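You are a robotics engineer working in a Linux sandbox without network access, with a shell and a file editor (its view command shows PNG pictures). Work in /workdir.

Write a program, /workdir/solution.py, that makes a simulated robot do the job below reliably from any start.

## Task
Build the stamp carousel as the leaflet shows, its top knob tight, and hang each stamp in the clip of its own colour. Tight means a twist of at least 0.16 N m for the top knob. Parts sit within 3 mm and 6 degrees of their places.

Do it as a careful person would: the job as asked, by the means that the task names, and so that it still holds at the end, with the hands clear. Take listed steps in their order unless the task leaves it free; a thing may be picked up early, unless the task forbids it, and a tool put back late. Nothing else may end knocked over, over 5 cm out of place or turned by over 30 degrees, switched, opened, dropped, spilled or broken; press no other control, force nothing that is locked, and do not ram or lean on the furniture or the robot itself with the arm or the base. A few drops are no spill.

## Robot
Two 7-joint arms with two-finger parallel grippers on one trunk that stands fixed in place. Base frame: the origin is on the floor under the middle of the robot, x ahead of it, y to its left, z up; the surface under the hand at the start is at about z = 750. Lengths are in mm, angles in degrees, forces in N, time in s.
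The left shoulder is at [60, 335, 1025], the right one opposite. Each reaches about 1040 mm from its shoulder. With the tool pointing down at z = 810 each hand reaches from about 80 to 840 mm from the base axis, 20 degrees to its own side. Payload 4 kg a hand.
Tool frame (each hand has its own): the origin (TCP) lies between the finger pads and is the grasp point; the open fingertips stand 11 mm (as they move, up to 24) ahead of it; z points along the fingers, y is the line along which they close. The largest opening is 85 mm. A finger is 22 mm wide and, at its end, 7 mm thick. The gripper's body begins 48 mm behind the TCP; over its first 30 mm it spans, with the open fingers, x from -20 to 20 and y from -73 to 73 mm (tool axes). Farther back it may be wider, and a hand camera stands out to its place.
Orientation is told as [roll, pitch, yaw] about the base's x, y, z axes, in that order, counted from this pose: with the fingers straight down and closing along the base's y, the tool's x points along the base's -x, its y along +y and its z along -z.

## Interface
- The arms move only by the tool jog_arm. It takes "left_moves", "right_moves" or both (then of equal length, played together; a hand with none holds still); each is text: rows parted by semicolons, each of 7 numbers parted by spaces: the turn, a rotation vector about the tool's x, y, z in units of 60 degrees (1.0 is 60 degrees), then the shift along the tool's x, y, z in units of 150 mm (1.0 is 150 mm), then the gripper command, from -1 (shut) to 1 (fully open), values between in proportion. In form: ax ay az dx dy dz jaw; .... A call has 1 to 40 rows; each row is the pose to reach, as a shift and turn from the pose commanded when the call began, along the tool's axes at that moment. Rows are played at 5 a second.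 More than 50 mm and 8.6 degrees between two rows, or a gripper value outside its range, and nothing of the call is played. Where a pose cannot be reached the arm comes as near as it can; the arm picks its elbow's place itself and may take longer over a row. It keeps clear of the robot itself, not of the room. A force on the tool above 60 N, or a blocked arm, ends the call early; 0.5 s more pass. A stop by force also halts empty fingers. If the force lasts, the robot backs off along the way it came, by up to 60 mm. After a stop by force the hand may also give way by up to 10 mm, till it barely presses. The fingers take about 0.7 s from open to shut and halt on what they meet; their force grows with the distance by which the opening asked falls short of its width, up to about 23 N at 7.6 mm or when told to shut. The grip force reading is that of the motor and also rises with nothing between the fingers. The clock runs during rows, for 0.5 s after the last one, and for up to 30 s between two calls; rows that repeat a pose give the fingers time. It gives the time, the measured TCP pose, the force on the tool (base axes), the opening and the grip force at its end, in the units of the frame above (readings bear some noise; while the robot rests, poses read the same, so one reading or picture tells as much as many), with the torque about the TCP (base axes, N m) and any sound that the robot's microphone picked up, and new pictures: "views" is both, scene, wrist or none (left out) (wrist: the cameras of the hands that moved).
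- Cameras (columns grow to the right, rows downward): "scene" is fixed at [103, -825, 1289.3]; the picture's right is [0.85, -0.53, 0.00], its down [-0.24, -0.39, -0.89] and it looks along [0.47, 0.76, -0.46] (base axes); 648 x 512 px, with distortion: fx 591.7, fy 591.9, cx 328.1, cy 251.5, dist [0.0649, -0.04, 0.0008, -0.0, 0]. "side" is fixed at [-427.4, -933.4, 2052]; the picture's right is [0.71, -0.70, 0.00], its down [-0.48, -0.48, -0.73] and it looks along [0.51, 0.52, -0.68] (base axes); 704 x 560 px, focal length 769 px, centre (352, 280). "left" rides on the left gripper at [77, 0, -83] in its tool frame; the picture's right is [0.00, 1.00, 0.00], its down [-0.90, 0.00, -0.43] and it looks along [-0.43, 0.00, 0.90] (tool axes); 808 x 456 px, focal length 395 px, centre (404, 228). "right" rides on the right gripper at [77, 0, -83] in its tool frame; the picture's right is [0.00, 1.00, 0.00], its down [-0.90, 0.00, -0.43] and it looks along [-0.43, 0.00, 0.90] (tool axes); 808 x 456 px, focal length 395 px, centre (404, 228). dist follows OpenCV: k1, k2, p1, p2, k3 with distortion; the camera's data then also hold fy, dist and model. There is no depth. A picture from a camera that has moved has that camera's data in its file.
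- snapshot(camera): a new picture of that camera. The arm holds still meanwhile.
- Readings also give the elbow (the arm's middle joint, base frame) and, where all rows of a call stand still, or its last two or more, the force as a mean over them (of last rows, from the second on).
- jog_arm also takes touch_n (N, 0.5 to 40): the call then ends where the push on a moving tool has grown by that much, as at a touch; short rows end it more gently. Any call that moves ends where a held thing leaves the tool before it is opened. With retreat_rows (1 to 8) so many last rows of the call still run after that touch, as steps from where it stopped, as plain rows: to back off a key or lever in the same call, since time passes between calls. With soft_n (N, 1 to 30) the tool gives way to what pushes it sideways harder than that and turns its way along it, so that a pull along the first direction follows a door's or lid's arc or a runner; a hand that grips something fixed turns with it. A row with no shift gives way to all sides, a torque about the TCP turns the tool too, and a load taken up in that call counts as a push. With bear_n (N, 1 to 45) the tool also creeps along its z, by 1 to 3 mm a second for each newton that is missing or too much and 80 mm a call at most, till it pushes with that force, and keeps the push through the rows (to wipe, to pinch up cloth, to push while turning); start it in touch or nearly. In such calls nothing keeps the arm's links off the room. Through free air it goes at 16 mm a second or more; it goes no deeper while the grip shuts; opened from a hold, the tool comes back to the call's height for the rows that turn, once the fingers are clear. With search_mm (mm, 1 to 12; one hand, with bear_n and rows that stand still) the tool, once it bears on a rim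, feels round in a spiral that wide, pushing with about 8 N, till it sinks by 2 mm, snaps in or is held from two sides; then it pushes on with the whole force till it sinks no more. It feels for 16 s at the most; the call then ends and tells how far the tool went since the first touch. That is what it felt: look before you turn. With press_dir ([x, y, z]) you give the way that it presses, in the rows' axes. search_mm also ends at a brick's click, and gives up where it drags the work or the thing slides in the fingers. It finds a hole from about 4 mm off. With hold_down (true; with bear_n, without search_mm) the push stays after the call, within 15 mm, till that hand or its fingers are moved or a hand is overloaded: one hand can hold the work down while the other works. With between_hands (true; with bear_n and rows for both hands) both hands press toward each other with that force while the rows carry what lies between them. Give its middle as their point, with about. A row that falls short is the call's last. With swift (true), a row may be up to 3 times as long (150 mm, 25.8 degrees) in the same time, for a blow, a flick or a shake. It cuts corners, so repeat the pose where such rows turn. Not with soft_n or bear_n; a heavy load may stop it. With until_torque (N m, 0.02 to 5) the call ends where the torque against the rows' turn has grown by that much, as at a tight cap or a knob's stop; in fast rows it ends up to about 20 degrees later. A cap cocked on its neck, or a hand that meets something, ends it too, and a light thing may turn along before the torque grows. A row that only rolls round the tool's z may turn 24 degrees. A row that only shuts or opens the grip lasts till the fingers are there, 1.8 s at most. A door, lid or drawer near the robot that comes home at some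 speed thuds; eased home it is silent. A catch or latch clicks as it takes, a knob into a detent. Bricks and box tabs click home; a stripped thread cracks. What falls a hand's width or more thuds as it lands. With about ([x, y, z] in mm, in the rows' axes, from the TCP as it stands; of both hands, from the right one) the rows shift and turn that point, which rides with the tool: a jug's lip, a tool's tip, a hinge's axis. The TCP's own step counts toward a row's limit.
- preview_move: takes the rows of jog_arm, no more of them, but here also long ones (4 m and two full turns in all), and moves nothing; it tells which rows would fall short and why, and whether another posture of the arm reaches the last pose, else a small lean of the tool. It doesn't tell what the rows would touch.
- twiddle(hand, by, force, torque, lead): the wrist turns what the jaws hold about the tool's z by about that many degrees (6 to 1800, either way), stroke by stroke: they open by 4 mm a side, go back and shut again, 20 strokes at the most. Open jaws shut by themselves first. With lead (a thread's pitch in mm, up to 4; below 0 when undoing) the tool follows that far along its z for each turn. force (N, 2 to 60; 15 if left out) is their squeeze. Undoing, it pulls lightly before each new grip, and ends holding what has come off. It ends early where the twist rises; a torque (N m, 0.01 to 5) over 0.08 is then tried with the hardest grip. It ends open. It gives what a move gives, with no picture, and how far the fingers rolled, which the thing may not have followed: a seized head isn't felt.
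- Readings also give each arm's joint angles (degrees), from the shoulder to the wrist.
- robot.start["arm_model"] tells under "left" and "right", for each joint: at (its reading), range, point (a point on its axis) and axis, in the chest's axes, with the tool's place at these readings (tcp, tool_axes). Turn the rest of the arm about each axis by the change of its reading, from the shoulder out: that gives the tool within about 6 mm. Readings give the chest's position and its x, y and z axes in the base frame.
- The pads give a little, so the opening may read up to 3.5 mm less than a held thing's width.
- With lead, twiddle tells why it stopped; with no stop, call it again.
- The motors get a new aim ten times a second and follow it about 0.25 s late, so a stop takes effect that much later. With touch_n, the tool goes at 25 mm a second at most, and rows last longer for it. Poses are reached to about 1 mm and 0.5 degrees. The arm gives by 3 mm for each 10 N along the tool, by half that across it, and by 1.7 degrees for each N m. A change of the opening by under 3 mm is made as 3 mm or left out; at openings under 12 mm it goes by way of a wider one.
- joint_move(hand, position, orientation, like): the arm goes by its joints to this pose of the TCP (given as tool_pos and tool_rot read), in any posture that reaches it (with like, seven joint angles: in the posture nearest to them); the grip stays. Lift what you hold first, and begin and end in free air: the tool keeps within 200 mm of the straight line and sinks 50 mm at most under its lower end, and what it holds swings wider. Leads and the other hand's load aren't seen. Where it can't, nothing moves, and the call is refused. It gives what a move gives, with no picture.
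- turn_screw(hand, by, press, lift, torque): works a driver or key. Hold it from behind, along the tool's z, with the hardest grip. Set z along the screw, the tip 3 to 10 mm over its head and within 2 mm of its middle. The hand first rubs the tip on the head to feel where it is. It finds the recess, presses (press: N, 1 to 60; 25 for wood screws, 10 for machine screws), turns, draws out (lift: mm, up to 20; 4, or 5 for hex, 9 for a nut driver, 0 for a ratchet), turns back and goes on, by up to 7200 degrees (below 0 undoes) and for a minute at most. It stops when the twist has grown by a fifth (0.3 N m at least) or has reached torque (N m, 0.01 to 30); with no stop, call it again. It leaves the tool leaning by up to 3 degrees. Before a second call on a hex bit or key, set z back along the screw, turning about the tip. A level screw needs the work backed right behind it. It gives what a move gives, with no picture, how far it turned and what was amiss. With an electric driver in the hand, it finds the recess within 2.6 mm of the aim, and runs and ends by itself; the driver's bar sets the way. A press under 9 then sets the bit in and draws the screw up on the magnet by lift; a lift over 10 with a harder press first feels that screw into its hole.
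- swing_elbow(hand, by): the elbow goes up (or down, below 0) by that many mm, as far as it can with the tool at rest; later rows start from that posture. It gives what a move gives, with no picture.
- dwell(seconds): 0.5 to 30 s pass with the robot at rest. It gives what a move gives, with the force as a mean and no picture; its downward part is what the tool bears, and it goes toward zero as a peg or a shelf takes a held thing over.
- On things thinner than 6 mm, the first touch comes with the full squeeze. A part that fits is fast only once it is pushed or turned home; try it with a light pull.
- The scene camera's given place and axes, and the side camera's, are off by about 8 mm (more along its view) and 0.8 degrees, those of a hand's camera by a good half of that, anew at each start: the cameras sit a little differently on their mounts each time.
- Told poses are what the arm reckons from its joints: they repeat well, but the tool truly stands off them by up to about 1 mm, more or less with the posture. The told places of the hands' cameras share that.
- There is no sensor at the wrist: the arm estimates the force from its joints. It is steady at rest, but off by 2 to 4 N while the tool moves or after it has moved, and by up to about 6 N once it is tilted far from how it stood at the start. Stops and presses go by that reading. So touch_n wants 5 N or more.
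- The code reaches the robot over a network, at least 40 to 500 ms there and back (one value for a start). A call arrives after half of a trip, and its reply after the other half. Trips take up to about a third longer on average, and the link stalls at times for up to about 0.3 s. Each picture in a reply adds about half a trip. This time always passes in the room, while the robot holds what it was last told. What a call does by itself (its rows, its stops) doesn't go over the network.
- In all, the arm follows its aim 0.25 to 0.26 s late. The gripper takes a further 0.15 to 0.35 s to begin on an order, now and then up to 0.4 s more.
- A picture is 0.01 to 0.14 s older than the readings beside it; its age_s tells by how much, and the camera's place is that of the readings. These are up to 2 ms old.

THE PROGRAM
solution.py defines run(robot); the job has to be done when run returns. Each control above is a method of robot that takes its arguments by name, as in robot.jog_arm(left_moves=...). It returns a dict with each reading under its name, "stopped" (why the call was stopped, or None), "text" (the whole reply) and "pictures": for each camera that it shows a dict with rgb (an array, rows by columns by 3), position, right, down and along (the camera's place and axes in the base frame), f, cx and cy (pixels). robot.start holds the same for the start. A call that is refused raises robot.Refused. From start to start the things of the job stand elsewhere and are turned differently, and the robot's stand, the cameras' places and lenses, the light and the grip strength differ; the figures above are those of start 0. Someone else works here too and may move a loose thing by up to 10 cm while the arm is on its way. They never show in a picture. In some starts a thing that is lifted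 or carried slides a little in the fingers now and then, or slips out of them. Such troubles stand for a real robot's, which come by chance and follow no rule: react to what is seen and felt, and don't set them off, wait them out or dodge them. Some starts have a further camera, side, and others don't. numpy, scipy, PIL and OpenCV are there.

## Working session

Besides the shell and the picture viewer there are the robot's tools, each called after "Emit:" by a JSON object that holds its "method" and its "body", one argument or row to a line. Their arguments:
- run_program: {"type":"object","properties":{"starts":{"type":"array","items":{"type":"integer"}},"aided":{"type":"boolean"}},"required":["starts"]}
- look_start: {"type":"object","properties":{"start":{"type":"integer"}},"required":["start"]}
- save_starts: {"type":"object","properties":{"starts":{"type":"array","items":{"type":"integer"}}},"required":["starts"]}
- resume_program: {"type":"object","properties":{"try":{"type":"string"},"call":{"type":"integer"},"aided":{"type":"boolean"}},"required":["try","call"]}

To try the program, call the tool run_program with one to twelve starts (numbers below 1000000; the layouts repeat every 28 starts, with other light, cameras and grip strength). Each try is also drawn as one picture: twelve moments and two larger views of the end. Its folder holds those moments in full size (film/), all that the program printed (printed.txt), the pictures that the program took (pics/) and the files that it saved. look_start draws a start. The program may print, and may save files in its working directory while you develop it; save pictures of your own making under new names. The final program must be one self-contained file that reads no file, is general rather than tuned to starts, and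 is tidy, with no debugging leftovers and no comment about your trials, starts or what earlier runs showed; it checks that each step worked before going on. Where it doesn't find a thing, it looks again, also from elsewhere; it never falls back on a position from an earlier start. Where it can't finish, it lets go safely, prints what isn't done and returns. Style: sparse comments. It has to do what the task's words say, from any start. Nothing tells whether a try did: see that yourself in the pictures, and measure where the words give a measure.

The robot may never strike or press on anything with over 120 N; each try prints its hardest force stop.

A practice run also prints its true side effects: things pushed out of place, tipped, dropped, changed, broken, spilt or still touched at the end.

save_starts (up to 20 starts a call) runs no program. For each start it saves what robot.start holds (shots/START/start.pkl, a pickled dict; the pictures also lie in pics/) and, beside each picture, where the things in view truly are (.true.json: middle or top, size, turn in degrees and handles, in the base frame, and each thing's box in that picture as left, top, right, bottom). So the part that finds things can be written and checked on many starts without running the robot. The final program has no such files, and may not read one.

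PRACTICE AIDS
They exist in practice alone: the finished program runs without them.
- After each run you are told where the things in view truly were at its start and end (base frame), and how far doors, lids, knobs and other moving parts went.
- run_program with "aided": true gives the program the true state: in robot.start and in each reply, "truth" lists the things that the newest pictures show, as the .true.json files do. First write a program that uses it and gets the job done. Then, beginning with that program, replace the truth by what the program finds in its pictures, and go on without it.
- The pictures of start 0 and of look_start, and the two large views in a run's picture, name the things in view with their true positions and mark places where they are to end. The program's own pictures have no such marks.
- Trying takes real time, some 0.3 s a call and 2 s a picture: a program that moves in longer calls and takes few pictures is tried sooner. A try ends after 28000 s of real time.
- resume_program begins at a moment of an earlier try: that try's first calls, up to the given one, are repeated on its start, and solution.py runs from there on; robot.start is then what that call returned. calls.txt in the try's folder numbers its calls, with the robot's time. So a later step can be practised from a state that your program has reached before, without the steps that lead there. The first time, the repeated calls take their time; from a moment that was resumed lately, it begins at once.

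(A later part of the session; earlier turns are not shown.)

```bash
cd /workdir; cat src/h_plan.py
```

```text
REACH = 590
SLANTED = 0, -25, 25, -45, 45, -58, 58, -34, 34
ANY_TILT = -90, 90, -65, 65, -115, 115, -125, 125, -135, 135


def off_line(points, a, b):
    """Level distances of the points from the stretch between a and b."""
    points, way = (points - a)[..., :2], (b - a)[:2]
    t = np.clip(points @ way / max(way @ way, 1e-9), 0, 1)
    return np.linalg.norm(points - t[..., None] * way, axis=-1)


class Planner(Watch):
    """Chooses grips, arms and ways."""

    site = None

    def grips(self, part, tilts):
        """Ways to take the part where it lies, with their costs, the roomiest first."""
        options, lying = [], across(part.pose.R[:, 2]) > 0.7
        spins = heading(part.pose.R[2]) + np.array([0, 180, 14, -14, 166, -166, 28, -28, 152, -152]) if lying else range(0, 360, 15)
        bands = part.shape.bands if lean(part.pose.R) > 135 else part.shape.bands[:1]
        for band, spin, tilt in itertools.product(bands, spins, tilts):
            grip = Grip(part, band, spin, tilt)
            tool = grip.tool(part.pose)
            if (lean(-tool.R) > 62 or self.scene.hand_room(tool, grip.width, []) < 1
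                    or self.scene.hand_room(tool, grip.width, [part]) < -0.7):
                continue
            for spare in (12, 6):
                grip.opening = grip.width + spare
                room = min(self.scene.hand_room(backed(tool, back), grip.opening, self.scene.besides(part)) + 1.5 * (not back)
                           for back in (0, 12, 24, 45))
                if room > 2.5 and self.scene.hand_room(tool, grip.opening, [part]) > 1:
                    cost = 30 / room + (lean(-tool.R) ** 2 + tilt ** 2 * (abs(tilt) < 60)) / 600 + 6 - spare / 2
                    options.append((cost + 8 * abs(tool.R[2, 1]) * lying, grip))
                    break
        return sorted(options, key=lambda option: option[0])

    def pick_route(self, arm, part, grip):
        tool = grip.tool(part.pose)
        route = arm.route([backed(tool, 45), tool])
        lifted = [] if part is self.foot or part.mounted else [part.pose + rise * UP for rise in (20, 45, 70)]
        if route and lifted and (arm.trace(route.posture, [tool, grip.tool(lifted[-1])])[1] == math.inf
                                 or not self.clear_way(part, grip, lifted[::-1], self.loose(), 0.5)):
            return None
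        return route

    def clear_way(self, part, grip, places, skip=(), need=2.5):
        """The tool poses that take the part through the places, if hand and part have room."""
        things = self.scene.besides(part)
        way = places[:1] + [pose for a, b in zip(places, places[1:]) for pose in a.path(b, 15)]
        for pose in way[::-1]:
            if (self.scene.hand_room(grip.tool(pose), grip.width + 9 * (pose is way[-1]), things) < need
                    or self.scene.part_room(part.at(pose), [thing for thing in things if thing not in skip]) < need):
                return None
        return [grip.tool(pose) for pose in places]

    def lowest_hold(self, grip, seat):
        """Where a part must be let go, since the spindle would meet the hand."""
        for rise in range(0, 70, 2):
            if self.scene.hand_room(grip.tool(seat + rise * UP), grip.width + 9, [self.foot]) > 2:
                break
        return seat + rise * UP

    def spindle_route(self, arm, part, grip):
        stack = [other for other in self.mounted() if not is_stamp(other)] + [self.foot]
        spins = -135 * arm.side - heading(grip.pose.R[0]) + np.array([0, 30, -30, 60, -60, 90, -90, 135, -135, 180])
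        if part.shape is SMALL_WHEEL:
            spins = [heading(self.parts["large wheel"].pose.R[:, 0]) + 45]
        routes = []
        for spin in spins if abs(grip.tilt()) < 15 else ():
            hover = Pose(self.foot.pose.p + UP * (SPINDLE_TOP + 18), yawed(spin))
            seat = Pose(self.foot.pose.p + UP * STACK[part.name], hover.R)
            tools = self.clear_way(part, grip, [hover, self.lowest_hold(grip, seat)], stack, 1.9)
            routes += filter(None, [tools and arm.route(tools)])
            if routes and routes[-1].cost < 1:
                break
        return min(routes, key=lambda route: route.cost, default=None)

    def clip_way(self, stamp, spin):
        """The stamp's poses before its clip, in its mouth and in its seat."""
        seat = self.seat(stamp)
        return [spun(seat + shift, spin) for shift in (10 * UP - 29 * seat.R[:, 1], 10 * UP, 0 * UP)]

    def clip_route(self, arm, stamp, grip):
        routes, large = [], stamp.shape is LARGE_STAMP
        for spin in (0, 180) if large else (0, 90, 180, 270):
            way = self.clip_way(stamp, spin)
            tools = self.clear_way(stamp, grip, [way[0] + 30 * UP] + way, [self.wheel_of(stamp)])
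            route = tools and arm.route(tools)
            if route:
                askew = wrap(heading(tools[0].R[:, 0]) - heading(way[0].p - way[1].p), 180)
                route.cost += abs(askew) / 6 + spin / 6 * large
                routes.append(route)
        return min(routes, key=lambda route: route.cost, default=None)

    def mount_route(self, arm, part, grip):
        return (self.clip_route if is_stamp(part) else self.spindle_route)(arm, part, grip)

    def free_spots(self, arm, part):
        """Roomy level places within the arm's easy reach and off the carousel's ground, the best first."""
        places = grid(np.arange(250, 700, 15.0), np.arange(-480, 480, 15.0), [0])
        radius = np.hypot(*part.shape.cloud[:, :2].T).max() + 4
        things = [other.cloud()[::25] for other in self.scene.besides(part)] + [self.scene.cloth[::3]]
        room = np.linalg.norm(places[:, None, :2] - np.vstack(things)[:, :2], axis=-1).min(1) - radius
        reach = np.hypot(*(places - arm.chain.shoulder)[:, :2].T)
        costs = np.hypot(*(places - part.centre)[:, :2].T) / 90 + 300 / np.clip(room, 1, 70) + abs(reach - 450) / 50
        fit_for = (room > 12) & (reach > 310) & (reach < 600) & (off_line(places, self.foot.pose.p, self.site) > 135 + radius)
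        spots = []
        for place in places[fit_for][np.argsort(costs[fit_for])]:
            floor = all(across(place - spot) > 40 for spot in spots) and self.scene.floor(place, radius)
            if floor:
                spots.append(place + floor * UP)
        return spots[:8]

    def can_raise(self, part, pose):
        """Whether the part, once laid there, can easily be taken aslant to be stood up."""
        before, part.pose = part.pose, pose
        routes = (self.pick_route(arm, part, grip) for _, grip in self.grips(part, (-45, 45))[:2] for arm in self.arms)
        able = any(route and route.cost < 4 for route in routes)
        part.pose = before
        return able

    def rest_route(self, arm, part, grip, slant, spots):
        """A way to put the part down on one of the spots, with its axis at that slant."""
        tilt = grip.tilt() - math.copysign(slant, grip.tilt())
        for rank, spot in enumerate(spots if abs(tilt) < 65 else ()):
            inward, routes = heading(arm.chain.shoulder - spot), []
            for side in inward + (tilt > 0) * 180 + np.array([0, 40, -40, 80, -80, 120, -120, 180]):
                R = hand_down(side, tilt) @ grip.pose.R
                R = R if slant else shortest_turn(R[:, 2], UP) @ R
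                pose = Pose(spot - R @ part.shape.centre * (1, 1, 0) - UP * lowest(part.shape, R[None])[0], R)
                tools = self.clear_way(part, grip, [pose + 35 * UP, pose], need=1 if slant or is_wheel(part) else 5)
                if tools and self.scene.hand_room(backed(tools[1], 45), grip.width + 9, self.scene.besides(part)) > 5:
                    route = arm.route(tools)
                    if route and (not slant or self.can_raise(part, pose)):
                        routes.append(route)
                if routes and routes[-1].cost < 2:
                    break
            if routes:
                best = min(routes, key=lambda route: route.cost)
                best.cost += rank / 2
                return best
        return None

    def plan(self, part, tilts, onward):
        """The cheapest (cost, route, grip) with which the part can be taken and then carried on, or None."""
        plans = []
        for cost, grip in self.grips(part, tilts):
            best = min((plan[0] for plan in plans), default=math.inf)
            if cost > best - 0.5 or len(plans) >= 24:
                break
            for arm in self.arms:
                pick = self.pick_route(arm, part, grip)
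                total = pick and cost + pick.cost + max(0, across(part.centre - arm.chain.shoulder) - 550) / 20
                rest = pick and total < best and onward(arm, part, grip)
                if rest:
                    plans.append((total + rest.cost, pick, grip))
        return min(plans, key=lambda plan: plan[0], default=None)

    def plan_shift(self, part):
        """A plan that stands the part up on a free spot or, failing that, lays it there."""
        spots = {arm: self.free_spots(arm, part) for arm in self.arms}
        poses = [part.pose]
        if part.shape is TUBE and lean(part.pose.R) > 45:
            poses.append(part.pose @ Pose(UP * SLEEVE, turn([180, 0, 0])))
        for slant, tilts in (0, (0,)), (0, SLANTED), (90, ANY_TILT), (102, ANY_TILT):
            plans = []
            for part.pose in poses:
                plan = self.plan(part, tilts, lambda arm, _, grip: self.rest_route(arm, part, grip, slant, spots[arm]))
                plans += [(plan, part.pose)] if plan else []
            if plans:
                plan, part.pose = min(plans, key=lambda entry: entry[0][0])
                return plan
        return None

    def in_the_way(self, site):
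        """Loose parts that would hinder the foot on its way to that site, or the work there."""
        found = []
        for part in self.loose():
            points = part.cloud()[::9]
            needed = 70 if part.name in ("first sleeve", "large wheel") else 112
            needed += 30 * (lean(part.pose.R) > 45)
            path = off_line(points, self.foot.pose.p, site).min() if across(site - self.foot.pose.p) > 1 else math.inf
            if off_line(points, site, site).min() < needed or path < 70:
                found.append(part)
        return found

    def choose_site(self):
        """Where to build: both arms must reach all round the spindle."""
        here = self.foot.pose.p
        places = [place for place in grid(np.arange(400, 620, 15.0), np.arange(-120, 121, 15.0), [here[2]])
                  if self.scene.floor(place, 70) == TABLE]

        def cost(place):
            far = max(across(place - arm.chain.shoulder) for arm in self.arms)
            moving = 0 if place is here else 5 + across(place - here) / 100 + max(0, far - 530) / 40
            return moving + 3 * len(self.in_the_way(place)) + max(0, far - REACH)

        self.site = min([here] + places, key=cost)
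```

```bash
cd /workdir; cat src/i_job.py; cat dev/dbg.py; cat dev/lib.py
```

```text
class Job(Planner):
    """Handles the parts, step by step."""

    tight = False

    def check_pick(self, arm, part):
        """Looks whether the part and its neighbours still lie as they did."""
        view = arm.look()
        gone = self.doubted([view], [other for other in self.loose() if across(other.centre - part.centre) < 120])
        if gone:
            self.forget(gone)
            raise Mishap(f"the {gone[0].name} is no longer where it was")
        return view

    def pick(self, part, route, grip):
        arm = self.take(route.arm)
        arm.travel(route)
        if arm.aim.p[2] > route.hover.p[2] + 15:
            self.check_pick(arm, part)
        arm.opening = grip.opening
        arm.descend(route)
        arm.jaws(grip.opening)
        view, trial = self.check_pick(arm, part), part.at(part.pose)
        fit([resting(trial, 3)], [view], WIDE_FIT, self.scene.parts)
        there, tool = agreement(trial, [view], self.scene.parts) > BELIEVABLE - 0.1, grip.tool(trial.pose)
        if there and arm.slide(backed(tool, 25)) and arm.creep(tool, 10):
            arm.jaws(0)
            if abs(arm.width + 1 - grip.width) < 4:
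                self.forget([part])
                arm.held, arm.grip, part.pose = part, grip, trial.pose
                return arm
            arm.jaws(grip.opening)
        arm.slide(route.hover)
        if part is not self.foot:
            self.forget([part])
        raise Mishap(f"the fingers missed the {part.name}")

    def lift(self, arm):
        start = arm.aim
        if not (arm.slide(start + 12 * UP, step=6) and arm.slide(start + 70 * UP)):
            raise Mishap(f"the {arm.held.name} could not be lifted")
        self.check_hold(arm, arm.look())

    def release(self, arm, back=45):
        part = arm.let_go()
        self.scene.parts.append(part)
        arm.jaws(arm.grip.width + 9)
        arm.slide(backed(arm.aim, back), step=20)
        return part

    def put_down(self, arm):
        part = arm.held
        spots = self.free_spots(arm, part)
        route = next(filter(None, (self.rest_route(arm, part, arm.grip, slant, spots) for slant in (0, 90, 102))), None)
        if route is None:
            raise Trouble(f"there is no room to put the {part.name} down")
        rest = route.goal @ arm.grip.pose
        self.take(arm).go(route)
        self.check_hold(arm, arm.look())
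        arm.slide(arm.grip.tool(rest + 8 * UP))
        arm.slide(arm.grip.tool(rest + -1 * UP), step=4, touch_n=6)
        self.release(arm)
        view = arm.look()
        fit([resting(part, 3)], [view], WIDE_FIT, self.scene.parts)
        if agreement(part, [view], self.scene.parts) < BELIEVABLE:
            self.forget([part])

    def shift(self, part):
        """Stands or lays the part on a free spot. False if it cannot be taken as things lie."""
        plan = self.plan_shift(part)
        if plan:
            arm = self.pick(part, *plan[1:])
            self.lift(arm)
            self.put_down(arm)
        return bool(plan)

    def make_room(self, part):
        """Shifts the part itself if it can be taken, else a neighbour."""
        near = sorted(self.loose(), key=lambda other: across(other.centre - part.centre))
        if not any(self.shift(other) for other in near if across(other.centre - part.centre) < 150):
            self.forget([part])
            raise Mishap(f"there is no way to take the {part.name}")

    def tidy(self, wanted=None):
        """Empties the hands of all but the wanted part, and finds what was lost."""
        if self.foot not in self.scene.parts:
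            self.leave_foot()
        for arm in self.arms:
            if arm.held and arm.held is not wanted:
                self.put_down(arm)
        lost = [part for part in self.missing() if part is wanted or part not in self.given_up]
        if lost and not any(arm.held for arm in self.arms):
            self.hunt()

    def move_foot(self):
        shift = (self.site - self.foot.pose.p) * (1, 1, 0)

        def onward(arm, foot, grip):
            tools = self.clear_way(foot, grip, [foot.pose + 10 * UP, foot.pose + shift + 10 * UP], need=4)
            route = self.pick_route(arm, foot, grip)
            return tools and arm.trace(route.posture, tools)[1] < math.inf and route

        plan = self.plan(self.foot, (0,), onward) or self.plan(self.foot, SLANTED[1:3], onward)
        if not plan:
            raise Mishap("there is no way to carry the foot")
        arm = self.pick(self.foot, *plan[1:])
        start = arm.aim
        arm.slide(start + 15 * UP, step=5)
        arm.slide(start + 15 * UP + shift, step=12)
        self.leave_foot()

    def leave_foot(self):
        arm = min(self.arms, key=lambda arm: across(arm.tool.p - self.foot.pose.p) * (arm.held is not self.foot))
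        if arm.held:
            arm.slide(arm.aim + -15 * UP, step=5, touch_n=18)
            arm.let_go()
        self.foot.pose = Pose([*self.foot.pose.p[:2], TABLE])
        self.scene.parts.append(self.foot)
        arm.jaws(40)
        arm.slide(arm.aim + 70 * UP, step=20)
        if not self.check_carousel([arm.look()]):
            self.find_carousel()

    def prepare(self):
        """Clears the ground round the carousel and brings the foot within reach of both arms."""
        self.choose_site()
        for _ in range(12):
            try:
                self.tidy()
                if across(self.site - self.foot.pose.p) < 12:
                    self.site = self.foot.pose.p
                if any(self.shift(part) for part in self.in_the_way(self.site)):
                    continue
                if across(self.site - self.foot.pose.p) < 12:
                    return
                self.move_foot()
            except Mishap as mishap:
                print(mishap)
                if self.foot in self.scene.parts and not self.missing():
                    self.find_carousel()
                    self.choose_site()

    def approach(self, arm, route):
        """Carries the part to the route's hover; measures it and the carousel from above and there."""
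        arm.travel(route)
        if arm.aim.p[2] > route.hover.p[2] + 5:
            self.check_work(arm, route)
        arm.descend(route)
        self.check_work(arm, route)

    def check_work(self, arm, route=None):
        view, before, seat = arm.look(), arm.grip.pose, self.seat(arm.held)
        if not self.check_hold(arm, view):
            raise Mishap(f"the {arm.held.name} cannot be made out in the fingers")
        if not self.check_carousel([view]):
            self.find_carousel()
            raise Mishap("the carousel was not seen in its place")
        change = before.offset(arm.grip.pose)
        if route and (across(self.seat(arm.held).p - seat.p) > 8 or np.linalg.norm(change[3:]) > 8):
            raise Mishap(f"the way for the {arm.held.name} has changed")

    def lower(self, arm, pose):
        """Lowers the held part over the spindle; its tip and the step below the thread are felt for."""
        goal = arm.grip.tool(pose)
        arm.slide(arm.grip.tool(Pose([*pose.p[:2], self.foot.pose.p[2] + SPINDLE_TOP + 3], pose.R)))
        start = arm.aim
        for _ in range(4):
            if arm.slide(goal, touch_n=6) or arm.tool.p[2] < goal.p[2] + 2.2:
                return
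            arm.feel()
            goal = Pose([*arm.tool.p[:2], min(goal.p[2], arm.tool.p[2] + 1)], goal.R)
        arm.slide(Pose([*arm.tool.p[:2], start.p[2] + 15], start.R), step=15)
        raise Mishap(f"the {arm.held.name} did not go over the spindle")

    def slip_on(self, arm):
        seat = self.seat(arm.held)
        if arm.held.shape is SMALL_WHEEL:
            seat = Pose(seat.p, yawed(heading(self.parts["large wheel"].pose.R[:, 0]) + 45))
        self.lower(arm, self.lowest_hold(arm.grip, seat))
        self.release(arm, 70).pose = seat

    def screw_on(self, arm):
        knob = arm.held
        seat = self.seat(knob)
        self.lower(arm, Pose(self.foot.pose.p + UP * (SPINDLE_TOP - 5.5), seat.R))
        arm.slide(arm.aim + -2 * UP, touch_n=5)
        self.scene.parts.append(arm.let_go())
        if lean(-arm.aim.R) > 3:
            arm.jaws(arm.grip.width + 12)
        self.tighten(arm, knob)

    def tighten(self, arm, knob):
        """Turns till the twist has stopped the fingers twice in a row."""
        self.tight, stopped = False, False
        for _ in range(12):
            if arm.opening:
                grip = Grip(knob, KNOB.bands[0], heading(arm.aim.R[:, 0]), 0)
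                arm.slide(grip.tool(Pose(self.seat(knob).p + UP)))
            before, (rolled, stopped) = stopped, arm.twiddle(540)
            self.tight = before and stopped and rolled < 60
            if self.tight:
                break
        knob.pose = self.seat(knob)
        arm.slide(arm.aim + 60 * UP, step=20)

    def hang(self, arm):
        stamp = arm.held

        def way():
            spin = 90 * round(wrap(heading(stamp.pose.R[:, 0]) - heading(self.seat(stamp).R[:, 0])) / 90)
            return [arm.grip.tool(pose) for pose in self.clip_way(stamp, spin)]

        before, mouth, _ = way()
        if arm.creep(before, 8) and arm.creep(mouth, 10):
            view = arm.look()
            if self.check_hold(arm, view) and self.check_carousel([view]) and across(way()[1].p - arm.tool.p) < 4:
                arm.slide(way()[2], step=5, touch_n=6)
                self.release(arm)
                return
        arm.slide(before, before + 45 * UP, step=12)
        raise Mishap(f"the {stamp.name} did not enter its clip")

    def confirm(self, arm, part):
        """Checks that the part sits in its place, if need be from other sides too."""
        views = [arm.look()]
        if not (self.check_carousel(views) and self.seen_seated(part, views)):
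            self.forget([part])
            if not self.seen_seated(part, self.find_carousel()):
                raise Mishap(f"the {part.name} is not in its place")

    def fetch(self, part):
        """Takes the part up for mounting; None if it first had to be looked for or moved."""
        if part in self.missing():
            if part.pose is not None and self.seen_seated(part, self.find_carousel()):
                return None
            raise Mishap(f"the {part.name} was not found")
        plan = self.plan(part, (0,), self.mount_route)
        if plan is None:
            if not any(self.shift(other) for other in self.in_the_way(self.foot.pose.p) if other is not part):
                self.make_room(part)
            return None
        arm = self.pick(part, *plan[1:])
        self.lift(arm)
        return arm

    def mount(self, part):
        failures = 0
        for _ in range(14):
            try:
                self.site = self.foot.pose.p
                self.tidy(part if failures % 3 < 2 else None)
                arm = next((arm for arm in self.arms if arm.held is part), None) or self.fetch(part)
                route = arm and self.mount_route(arm, part, arm.grip)
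                if route:
                    self.approach(arm, route)
                    (self.hang if is_stamp(part) else self.screw_on if part.shape is KNOB else self.slip_on)(arm)
                    self.confirm(arm, part)
                elif arm:
                    self.put_down(arm)
            except Mishap as mishap:
                print(mishap)
                failures += 1
            if part.mounted or failures > 6:
                break
        return part.mounted

    def straighten(self, stamp):
        """Turns a hanging stamp square to its clip."""
        error = wrap(heading(self.seat(stamp).R[:, 0]) - heading(stamp.pose.R[:, 0]), 180 if stamp.shape is LARGE_STAMP else 90)

        def way():
            return [stamp.pose + 2.5 * UP, spun(stamp.pose, error) + 2.5 * UP, spun(stamp.pose, error)]

        def onward(arm, _, grip):
            tools = self.clear_way(stamp, grip, way(), [self.wheel_of(stamp)], 1)
            return tools and arm.route(tools)

        plan = abs(error) > 4.5 and self.plan(stamp, SLANTED[:3], onward)
        if plan:
            arm = self.pick(stamp, *plan[1:])
            arm.slide(*map(arm.grip.tool, way()), step=5)
            self.release(arm)
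            self.confirm(arm, stamp)

    def inspect(self):
        """Looks the hanging stamps over. One that a second round of views misses too counts as lost."""
        self.tidy()
        doubted = list(filter(is_stamp, self.mounted()))
        for _ in range(2):
            if doubted:
                views = self.find_carousel()
                doubted = [part for part in doubted if not self.seen_seated(part, views)]
        self.forget(doubted)
        for stamp in filter(is_stamp, self.mounted()):
            self.straighten(stamp)

    def stack(self, *names):
        for name in names:
            if not self.mount(self.parts[name]):
                raise Trouble(f"the {name} could not be mounted")

    def hang_all(self, colours):
        stamps = [self.parts[colour + " stamp"] for colour in colours]
        for _ in range(3):
            waiting = [stamp for stamp in stamps if not stamp.mounted]
            for stamp in sorted(waiting, key=lambda stamp: lean(stamp.pose.R) if stamp in self.loose() else 180):
                self.mount(stamp)
            try:
                if waiting:
                    self.inspect()
            except Mishap as mishap:
                print(mishap)

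    def build(self):
        self.stack("first sleeve", "large wheel")
        self.hang_all(LARGE_COLOURS)
        self.stack("second sleeve", "small wheel", "knob")
        self.hang_all(LARGE_COLOURS + SMALL_COLOURS)

    def undone(self):
        names = [f"the {name} is not in its place" for name, part in self.parts.items() if not part.mounted]
        return names + ["the knob is not tight"] * (not self.tight)

    def finish(self):
        """Lets go of whatever is still held and takes the hands away."""
        for arm in sorted(self.arms, key=lambda arm: not arm.held):
            try:
                if arm.held is self.foot:
                    self.leave_foot()
                elif arm.held:
                    self.put_down(arm)
            except Trouble:
                if arm.held:
                    arm.slide(arm.aim + (TABLE + 20 - arm.aim.p[2]) * UP, touch_n=6)
                    self.release(arm)
            try:
                arm.park()
            except Trouble:
                arm.slide(arm.aim + 60 * UP)


def run(robot):
    job = Job(robot)
    try:
        job.survey()
        job.prepare()
        job.build()
    except (Trouble, robot.Refused) as trouble:
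        print(trouble)
    job.finish()
    print("Not done: " + "; ".join(job.undone()) if job.undone() else "The carousel is built and all stamps hang.")


import os, pickle, time, traceback
W0 = os.times().elapsed
np.set_printoptions(precision=1, suppress=True, linewidth=200, legacy="1.25")
LOG = open("log.txt", "w"); ST = dict(t=0, n=0, job=None, looks=[]); SHOTS = []
def log(*a): LOG.write(" ".join(map(str, a)) + "\n"); LOG.flush()
def wrapm(cls, name, before=None, after=None):
    f = getattr(cls, name)
    def g(self, *a, **k):
        c = before(self, *a, **k) if before else None
        try: r = f(self, *a, **k)
        except Trouble as e:
            if not hasattr(e, "seen"): e.seen = 1; log("!! %s: %s" % (name, e))
            raise
        if after: after(self, r, c, *a, **k)
        return r
    setattr(cls, name, g)
class Spy:
    def __init__(s, r): s.r, s.start, s.Refused = r, r.start, r.Refused
    def __getattr__(s, n):
        def g(**k):
            try: r = getattr(s.r, n)(**k)
            except s.Refused as e: log("REFUSED", n, e); raise
            ST["n"] += 1; ST["t"] = r.get("time", ST["t"]); ST["op"] = n[:4] + "".join(" %s%s" % (q[:2], k[q]) for q in ("touch_n", "bear_n") if q in k); ST["r"] = r
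            if n == "twiddle": log("#%d %.0f twiddle" % (ST["n"], ST["t"]), r["fingers rolled"], r["stopped"], r[k["hand"] + "_tool_pos"], r[k["hand"] + "_grip_width"])
            return r
        return g
def _settle(self, reply, goal, _f=Arm.settle):
    try: return _f(self, reply, goal)
    finally:
        m = goal.offset(self.tool)
        log("#%d %.0f %s %s %s miss %s %.1f F%s w%.1f %s" % (ST["n"], ST["t"], self.name[0], ST["op"], goal.p, m[:3], np.linalg.norm(m[3:]), self.force.round().astype(int), self.width, (reply["stopped"] or "")[:60]))
Arm.settle = _settle
def state(job): return {p.name: (p.pose.p, p.pose.R, p.mounted, p in job.scene.parts) for p in [job.foot, *job.parts.values()] if p.pose is not None}
def _look(self, v, c):
    self.last = v; v.n = ST["n"]; j = ST["job"]
    ST["looks"].append(dict(n=v.n, arm=self.name, w=self.width, err=self.camera.error, grey=self.camera.grey, parts=state(j), boards=[(b.pose.p, b.pose.R) for b in j.scene.boards],
                            held=self.held and (self.held.name, self.grip.pose.p, self.grip.pose.R, self.grip.waist, self.grip.width)))
    pickle.dump(ST["looks"], open("looks.pkl", "wb"))
wrapm(Arm, "look", None, _look)
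def crop(v, parts, size=200, half=None, at=None, text=""):
    U = np.vstack([v.pixels(p.pose(outline(p, v, parts)[0])) for p in parts])
    at = parts[0].centre if at is None else at; c = v.pixels(at)
    h = (half or parts[0].shape.radius * 1.2) * v.focal / max(v.eye.local(at)[2], 30); s = size / 2 / h
    A = np.array([[s, 0, size / 2 - c[0] * s], [0, s, size / 2 - c[1] * s]])
    im = cv2.warpAffine((255 * (v.rgb / 255.) ** .7).astype(np.uint8), A, (size, size), flags=cv2.INTER_CUBIC)
    for u in U @ A[:, :2].T + A[:, 2]:
        if (u >= 0).all() and (u < size - 1).all(): im[int(u[1] + .5), int(u[0] + .5)] = (0, 255, 0)
    cv2.putText(im, "%d %s" % (getattr(v, "n", 0), text), (2, 12), 0, .42, (255, 255, 0)); SHOTS.append(im[..., ::-1].copy())
    k = (len(SHOTS) - 1) // 40; ims = SHOTS[40 * k:]; ims = ims + [SHOTS[0] * 0] * (-len(ims) % 8)
    cv2.imwrite("fits%d.png" % k, np.vstack([np.hstack(ims[i:i + 8]) for i in range(0, len(ims), 8)]))
def _hold(self, r, g, arm, view):
    s = agreement(arm.held, [view]); w = arm.grip.waist
    log("    hold", arm.held.name, r, "%.2f" % s, arm.grip.pose(w) - g(w), g.offset(arm.grip.pose)[3:], "label %.2f" % arm.held.label); crop(view, [arm.held], text="hold %.2f" % s)
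wrapm(Watch, "check_hold", lambda s, arm, view: arm.grip.pose, _hold)
def _car(self, r, p, views):
    o = self.scene.parts + [a.held for a in self.arms if a.held]
    log("    foot", r, "%.2f" % agreement(self.foot, views, o), self.foot.pose.p, p.offset(self.foot.pose)[:3], *["| %s %.2f yaw %.1f lean %.1f" % (w.name[0], agreement(w, views, o), heading(w.pose.R[:, 0]), lean(w.pose.R)) for w in self.mounted() if is_wheel(w)])
    crop(views[0], [self.foot] + self.mounted() + [a.held for a in self.arms if a.held], half=95, at=self.foot.pose.p + 90 * UP, text="foot")
wrapm(Watch, "check_carousel", lambda s, v: s.foot.pose, _car)
wrapm(Watch, "seen_seated", None, lambda s, r, c, part, views: log("    seated", part.name, r, "%.2f" % agreement(part, views, s.scene.parts), part.pose.p, "lean %.1f yaw %.1f" % (lean(part.pose.R), heading(part.pose.R[:, 0]))))
wrapm(Watch, "seek", lambda s, v: s.missing(), lambda s, r, c, v: [log("    found", p.name, *((p.centre, "lean %.0f yaw %.0f %.2f label %.2f" % (lean(p.pose.R), heading(p.pose.R[:, 0]), agreement(p, best_views(p.centre, v, 5), s.scene.parts), p.label)) if p in s.scene.parts else ["NOT"])) for p in c])
wrapm(Watch, "doubted", None, lambda s, r, c, v, parts: r and log("    doubted", [p.name for p in r]))
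wrapm(Watch, "survey", None, lambda s, r, c: log("    cal", [a.camera.error.round(2).tolist() for a in s.arms], "foot", s.foot.pose.p, "cloth", len(s.scene.cloth)))
wrapm(Job, "pick", lambda s, part, route, grip: log("== pick", part.name, route.arm.name, "lean %.0f tilt %.0f cam %.0f" % (lean(part.pose.R), grip.tilt(), heading(route.goal.R[:, 0])), part.centre) or part.pose,
      lambda s, r, p, part, route, grip: (log("    moved", p.offset(part.pose)), crop(r.last, [part], text="pick")))
for _n in "put_down", "move_foot", "hunt", "find_carousel", "inspect", "finish", "slip_on", "screw_on", "hang", "approach", "make_room":
    wrapm(Job, _n, lambda s, *a, _n=_n: log("== %s" % _n, "cpu %.0f wall %.0f" % (time.process_time(), os.times().elapsed - W0)))
wrapm(Job, "__init__", lambda s, r: ST.update(job=s))
_run = run
def run(robot):
    try: _run(Spy(robot))
    except Exception: log(traceback.format_exc()); raise
    finally: log("END t %.0f calls %d cpu %.0f wall %.0f" % (ST["t"], ST["n"], time.process_time(), os.times().elapsed - W0))
import pickle,time,glob,json,sys,os,re
os.chdir('/workdir')
for _f in sorted(glob.glob('src/[a-y]_*.py')): exec(compile(open(_f).read(),_f,'exec'))
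np.set_printoptions(precision=2,suppress=True,linewidth=170)
def survey_dir(s): return sorted(glob.glob(f'runs/00[67]_start{s}'))[-1]
LAY=[0,3,7,10,11,13,17,19,20,21,23,26]
def load_views(s):
    L=pickle.load(open(survey_dir(s)+'/log.pkl','rb')); C={'left':Camera(),'right':Camera()}
    V=[View(c,C[h],w) for h,c,w in L]
    for v,(h,c,w) in zip(V,L): v.hand=h
    return V,C
def truth_of(s):
    T={}
    for f in glob.glob(f'shots/{s}/pics/*.true.json'):
        for t in json.load(open(f))['things']:
            if 'centre' in t: T[(t['name'],tuple(t['centre']))]=t
    return list(T.values())
def crop(v,parts,size=200,half=None,at=None,gamma=.7):
    U=[v.pixels(p.pose(outline(p,v)[0])) for p in parts]; U=np.vstack(U) if U else np.zeros((0,2))
    c=v.pixels(parts[0].centre if at is None else at)
    if half is None: half=parts[0].shape.radius*1.15
    h=half*v.focal/max(v.eye.local(parts[0].centre if at is None else at)[2],30); s=size/2/h
    A=np.array([[s,0,size/2-c[0]*s],[0,s,size/2-c[1]*s]])
    im=cv2.warpAffine((255*(v.rgb/255.)**gamma).astype(np.uint8),A,(size,size),flags=cv2.INTER_CUBIC)
    for u in U@A[:,:2].T+A[:,2]:
        if (u>=0).all() and (u<size-1).all(): im[int(u[1]+.5):int(u[1]+.5)+1+(size>250),int(u[0]+.5):int(u[0]+.5)+1+(size>250)]=(0,255,0)
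    return im[...,::-1].copy()
def sheet(ims,n,path='tmp/a.png'):
    ims=list(ims); ims+=[ims[0]*0]*(-len(ims)%n); cv2.imwrite(path,np.vstack([np.hstack(ims[i:i+n]) for i in range(0,len(ims),n)]))
def match(p,T):
    key={'knob':'knob','first sleeve':'sleeve','second sleeve':'sleeve','large wheel':'large clip','small wheel':'small clip','foot':'foot','board':'board'}.get(p.name,p.name.split()[0]+' hand')
    c=[t for t in T if key in t['name']]
    if not c: return None
    return min(c,key=lambda t:np.linalg.norm(p.centre-t['centre']))
def load_found(s,views=False):
    L,cal=pickle.load(open(f'tmp/found{s}.pkl','rb')); K={p.name:p for p in kit()}; P=[];B=[]
    for n,p,R in L:
        if n=='board': B.append(Part(n,PLANK,(),Pose(p,R)))
        elif n=='foot': P.append(Part(n,FOOT,(),Pose(p,R)))
        else: P.append(K[n].at(Pose(p,R)))
    if not views: return P,B
    V,C=load_views(s)
    for h in C: C[h].error,C[h].grey=cal[h]
    for v in V: v.remount()
    return P,B,V
from PIL import Image
class Run:
    def __init__(s,d):
        s.d=sorted(glob.glob(f'runs/{d}*'))[-1]; s.L={l['n']:l for l in pickle.load(open(s.d+'/looks.pkl','rb'))}
        s.F=dict(zip(s.L,[f[:-4] for f in sorted(glob.glob(s.d+'/pics/*.png'),key=lambda f:int(os.path.basename(f).split('_')[0])) if '/000_' not in f]))
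    def view(s,n):
        l=s.L[n]; f=s.F[n]; c=json.load(open(f+'.json')); c['rgb']=np.array(Image.open(f+'.png').convert('RGB'))
        cam=Camera(); cam.error,cam.grey=l['err'],l['grey']; v=View(c,cam,l['w']); v.n=n; return v
    def parts(s,n):
        K={p.name:p for p in kit()+[Part('foot',FOOT)]}; l=s.L[n]; out={}
        for k,(p,R,m,there) in l['parts'].items():
            K[k].pose=Pose(p,R); K[k].mounted=m
            if there: out[k]=K[k]
        return out
    def held(s,n,v):
        h=s.L[n]['held']
        if h: return {p.name:p for p in kit()+[Part('foot',FOOT)]}[h[0]].at(v.tool@Pose(h[1],h[2]))
```

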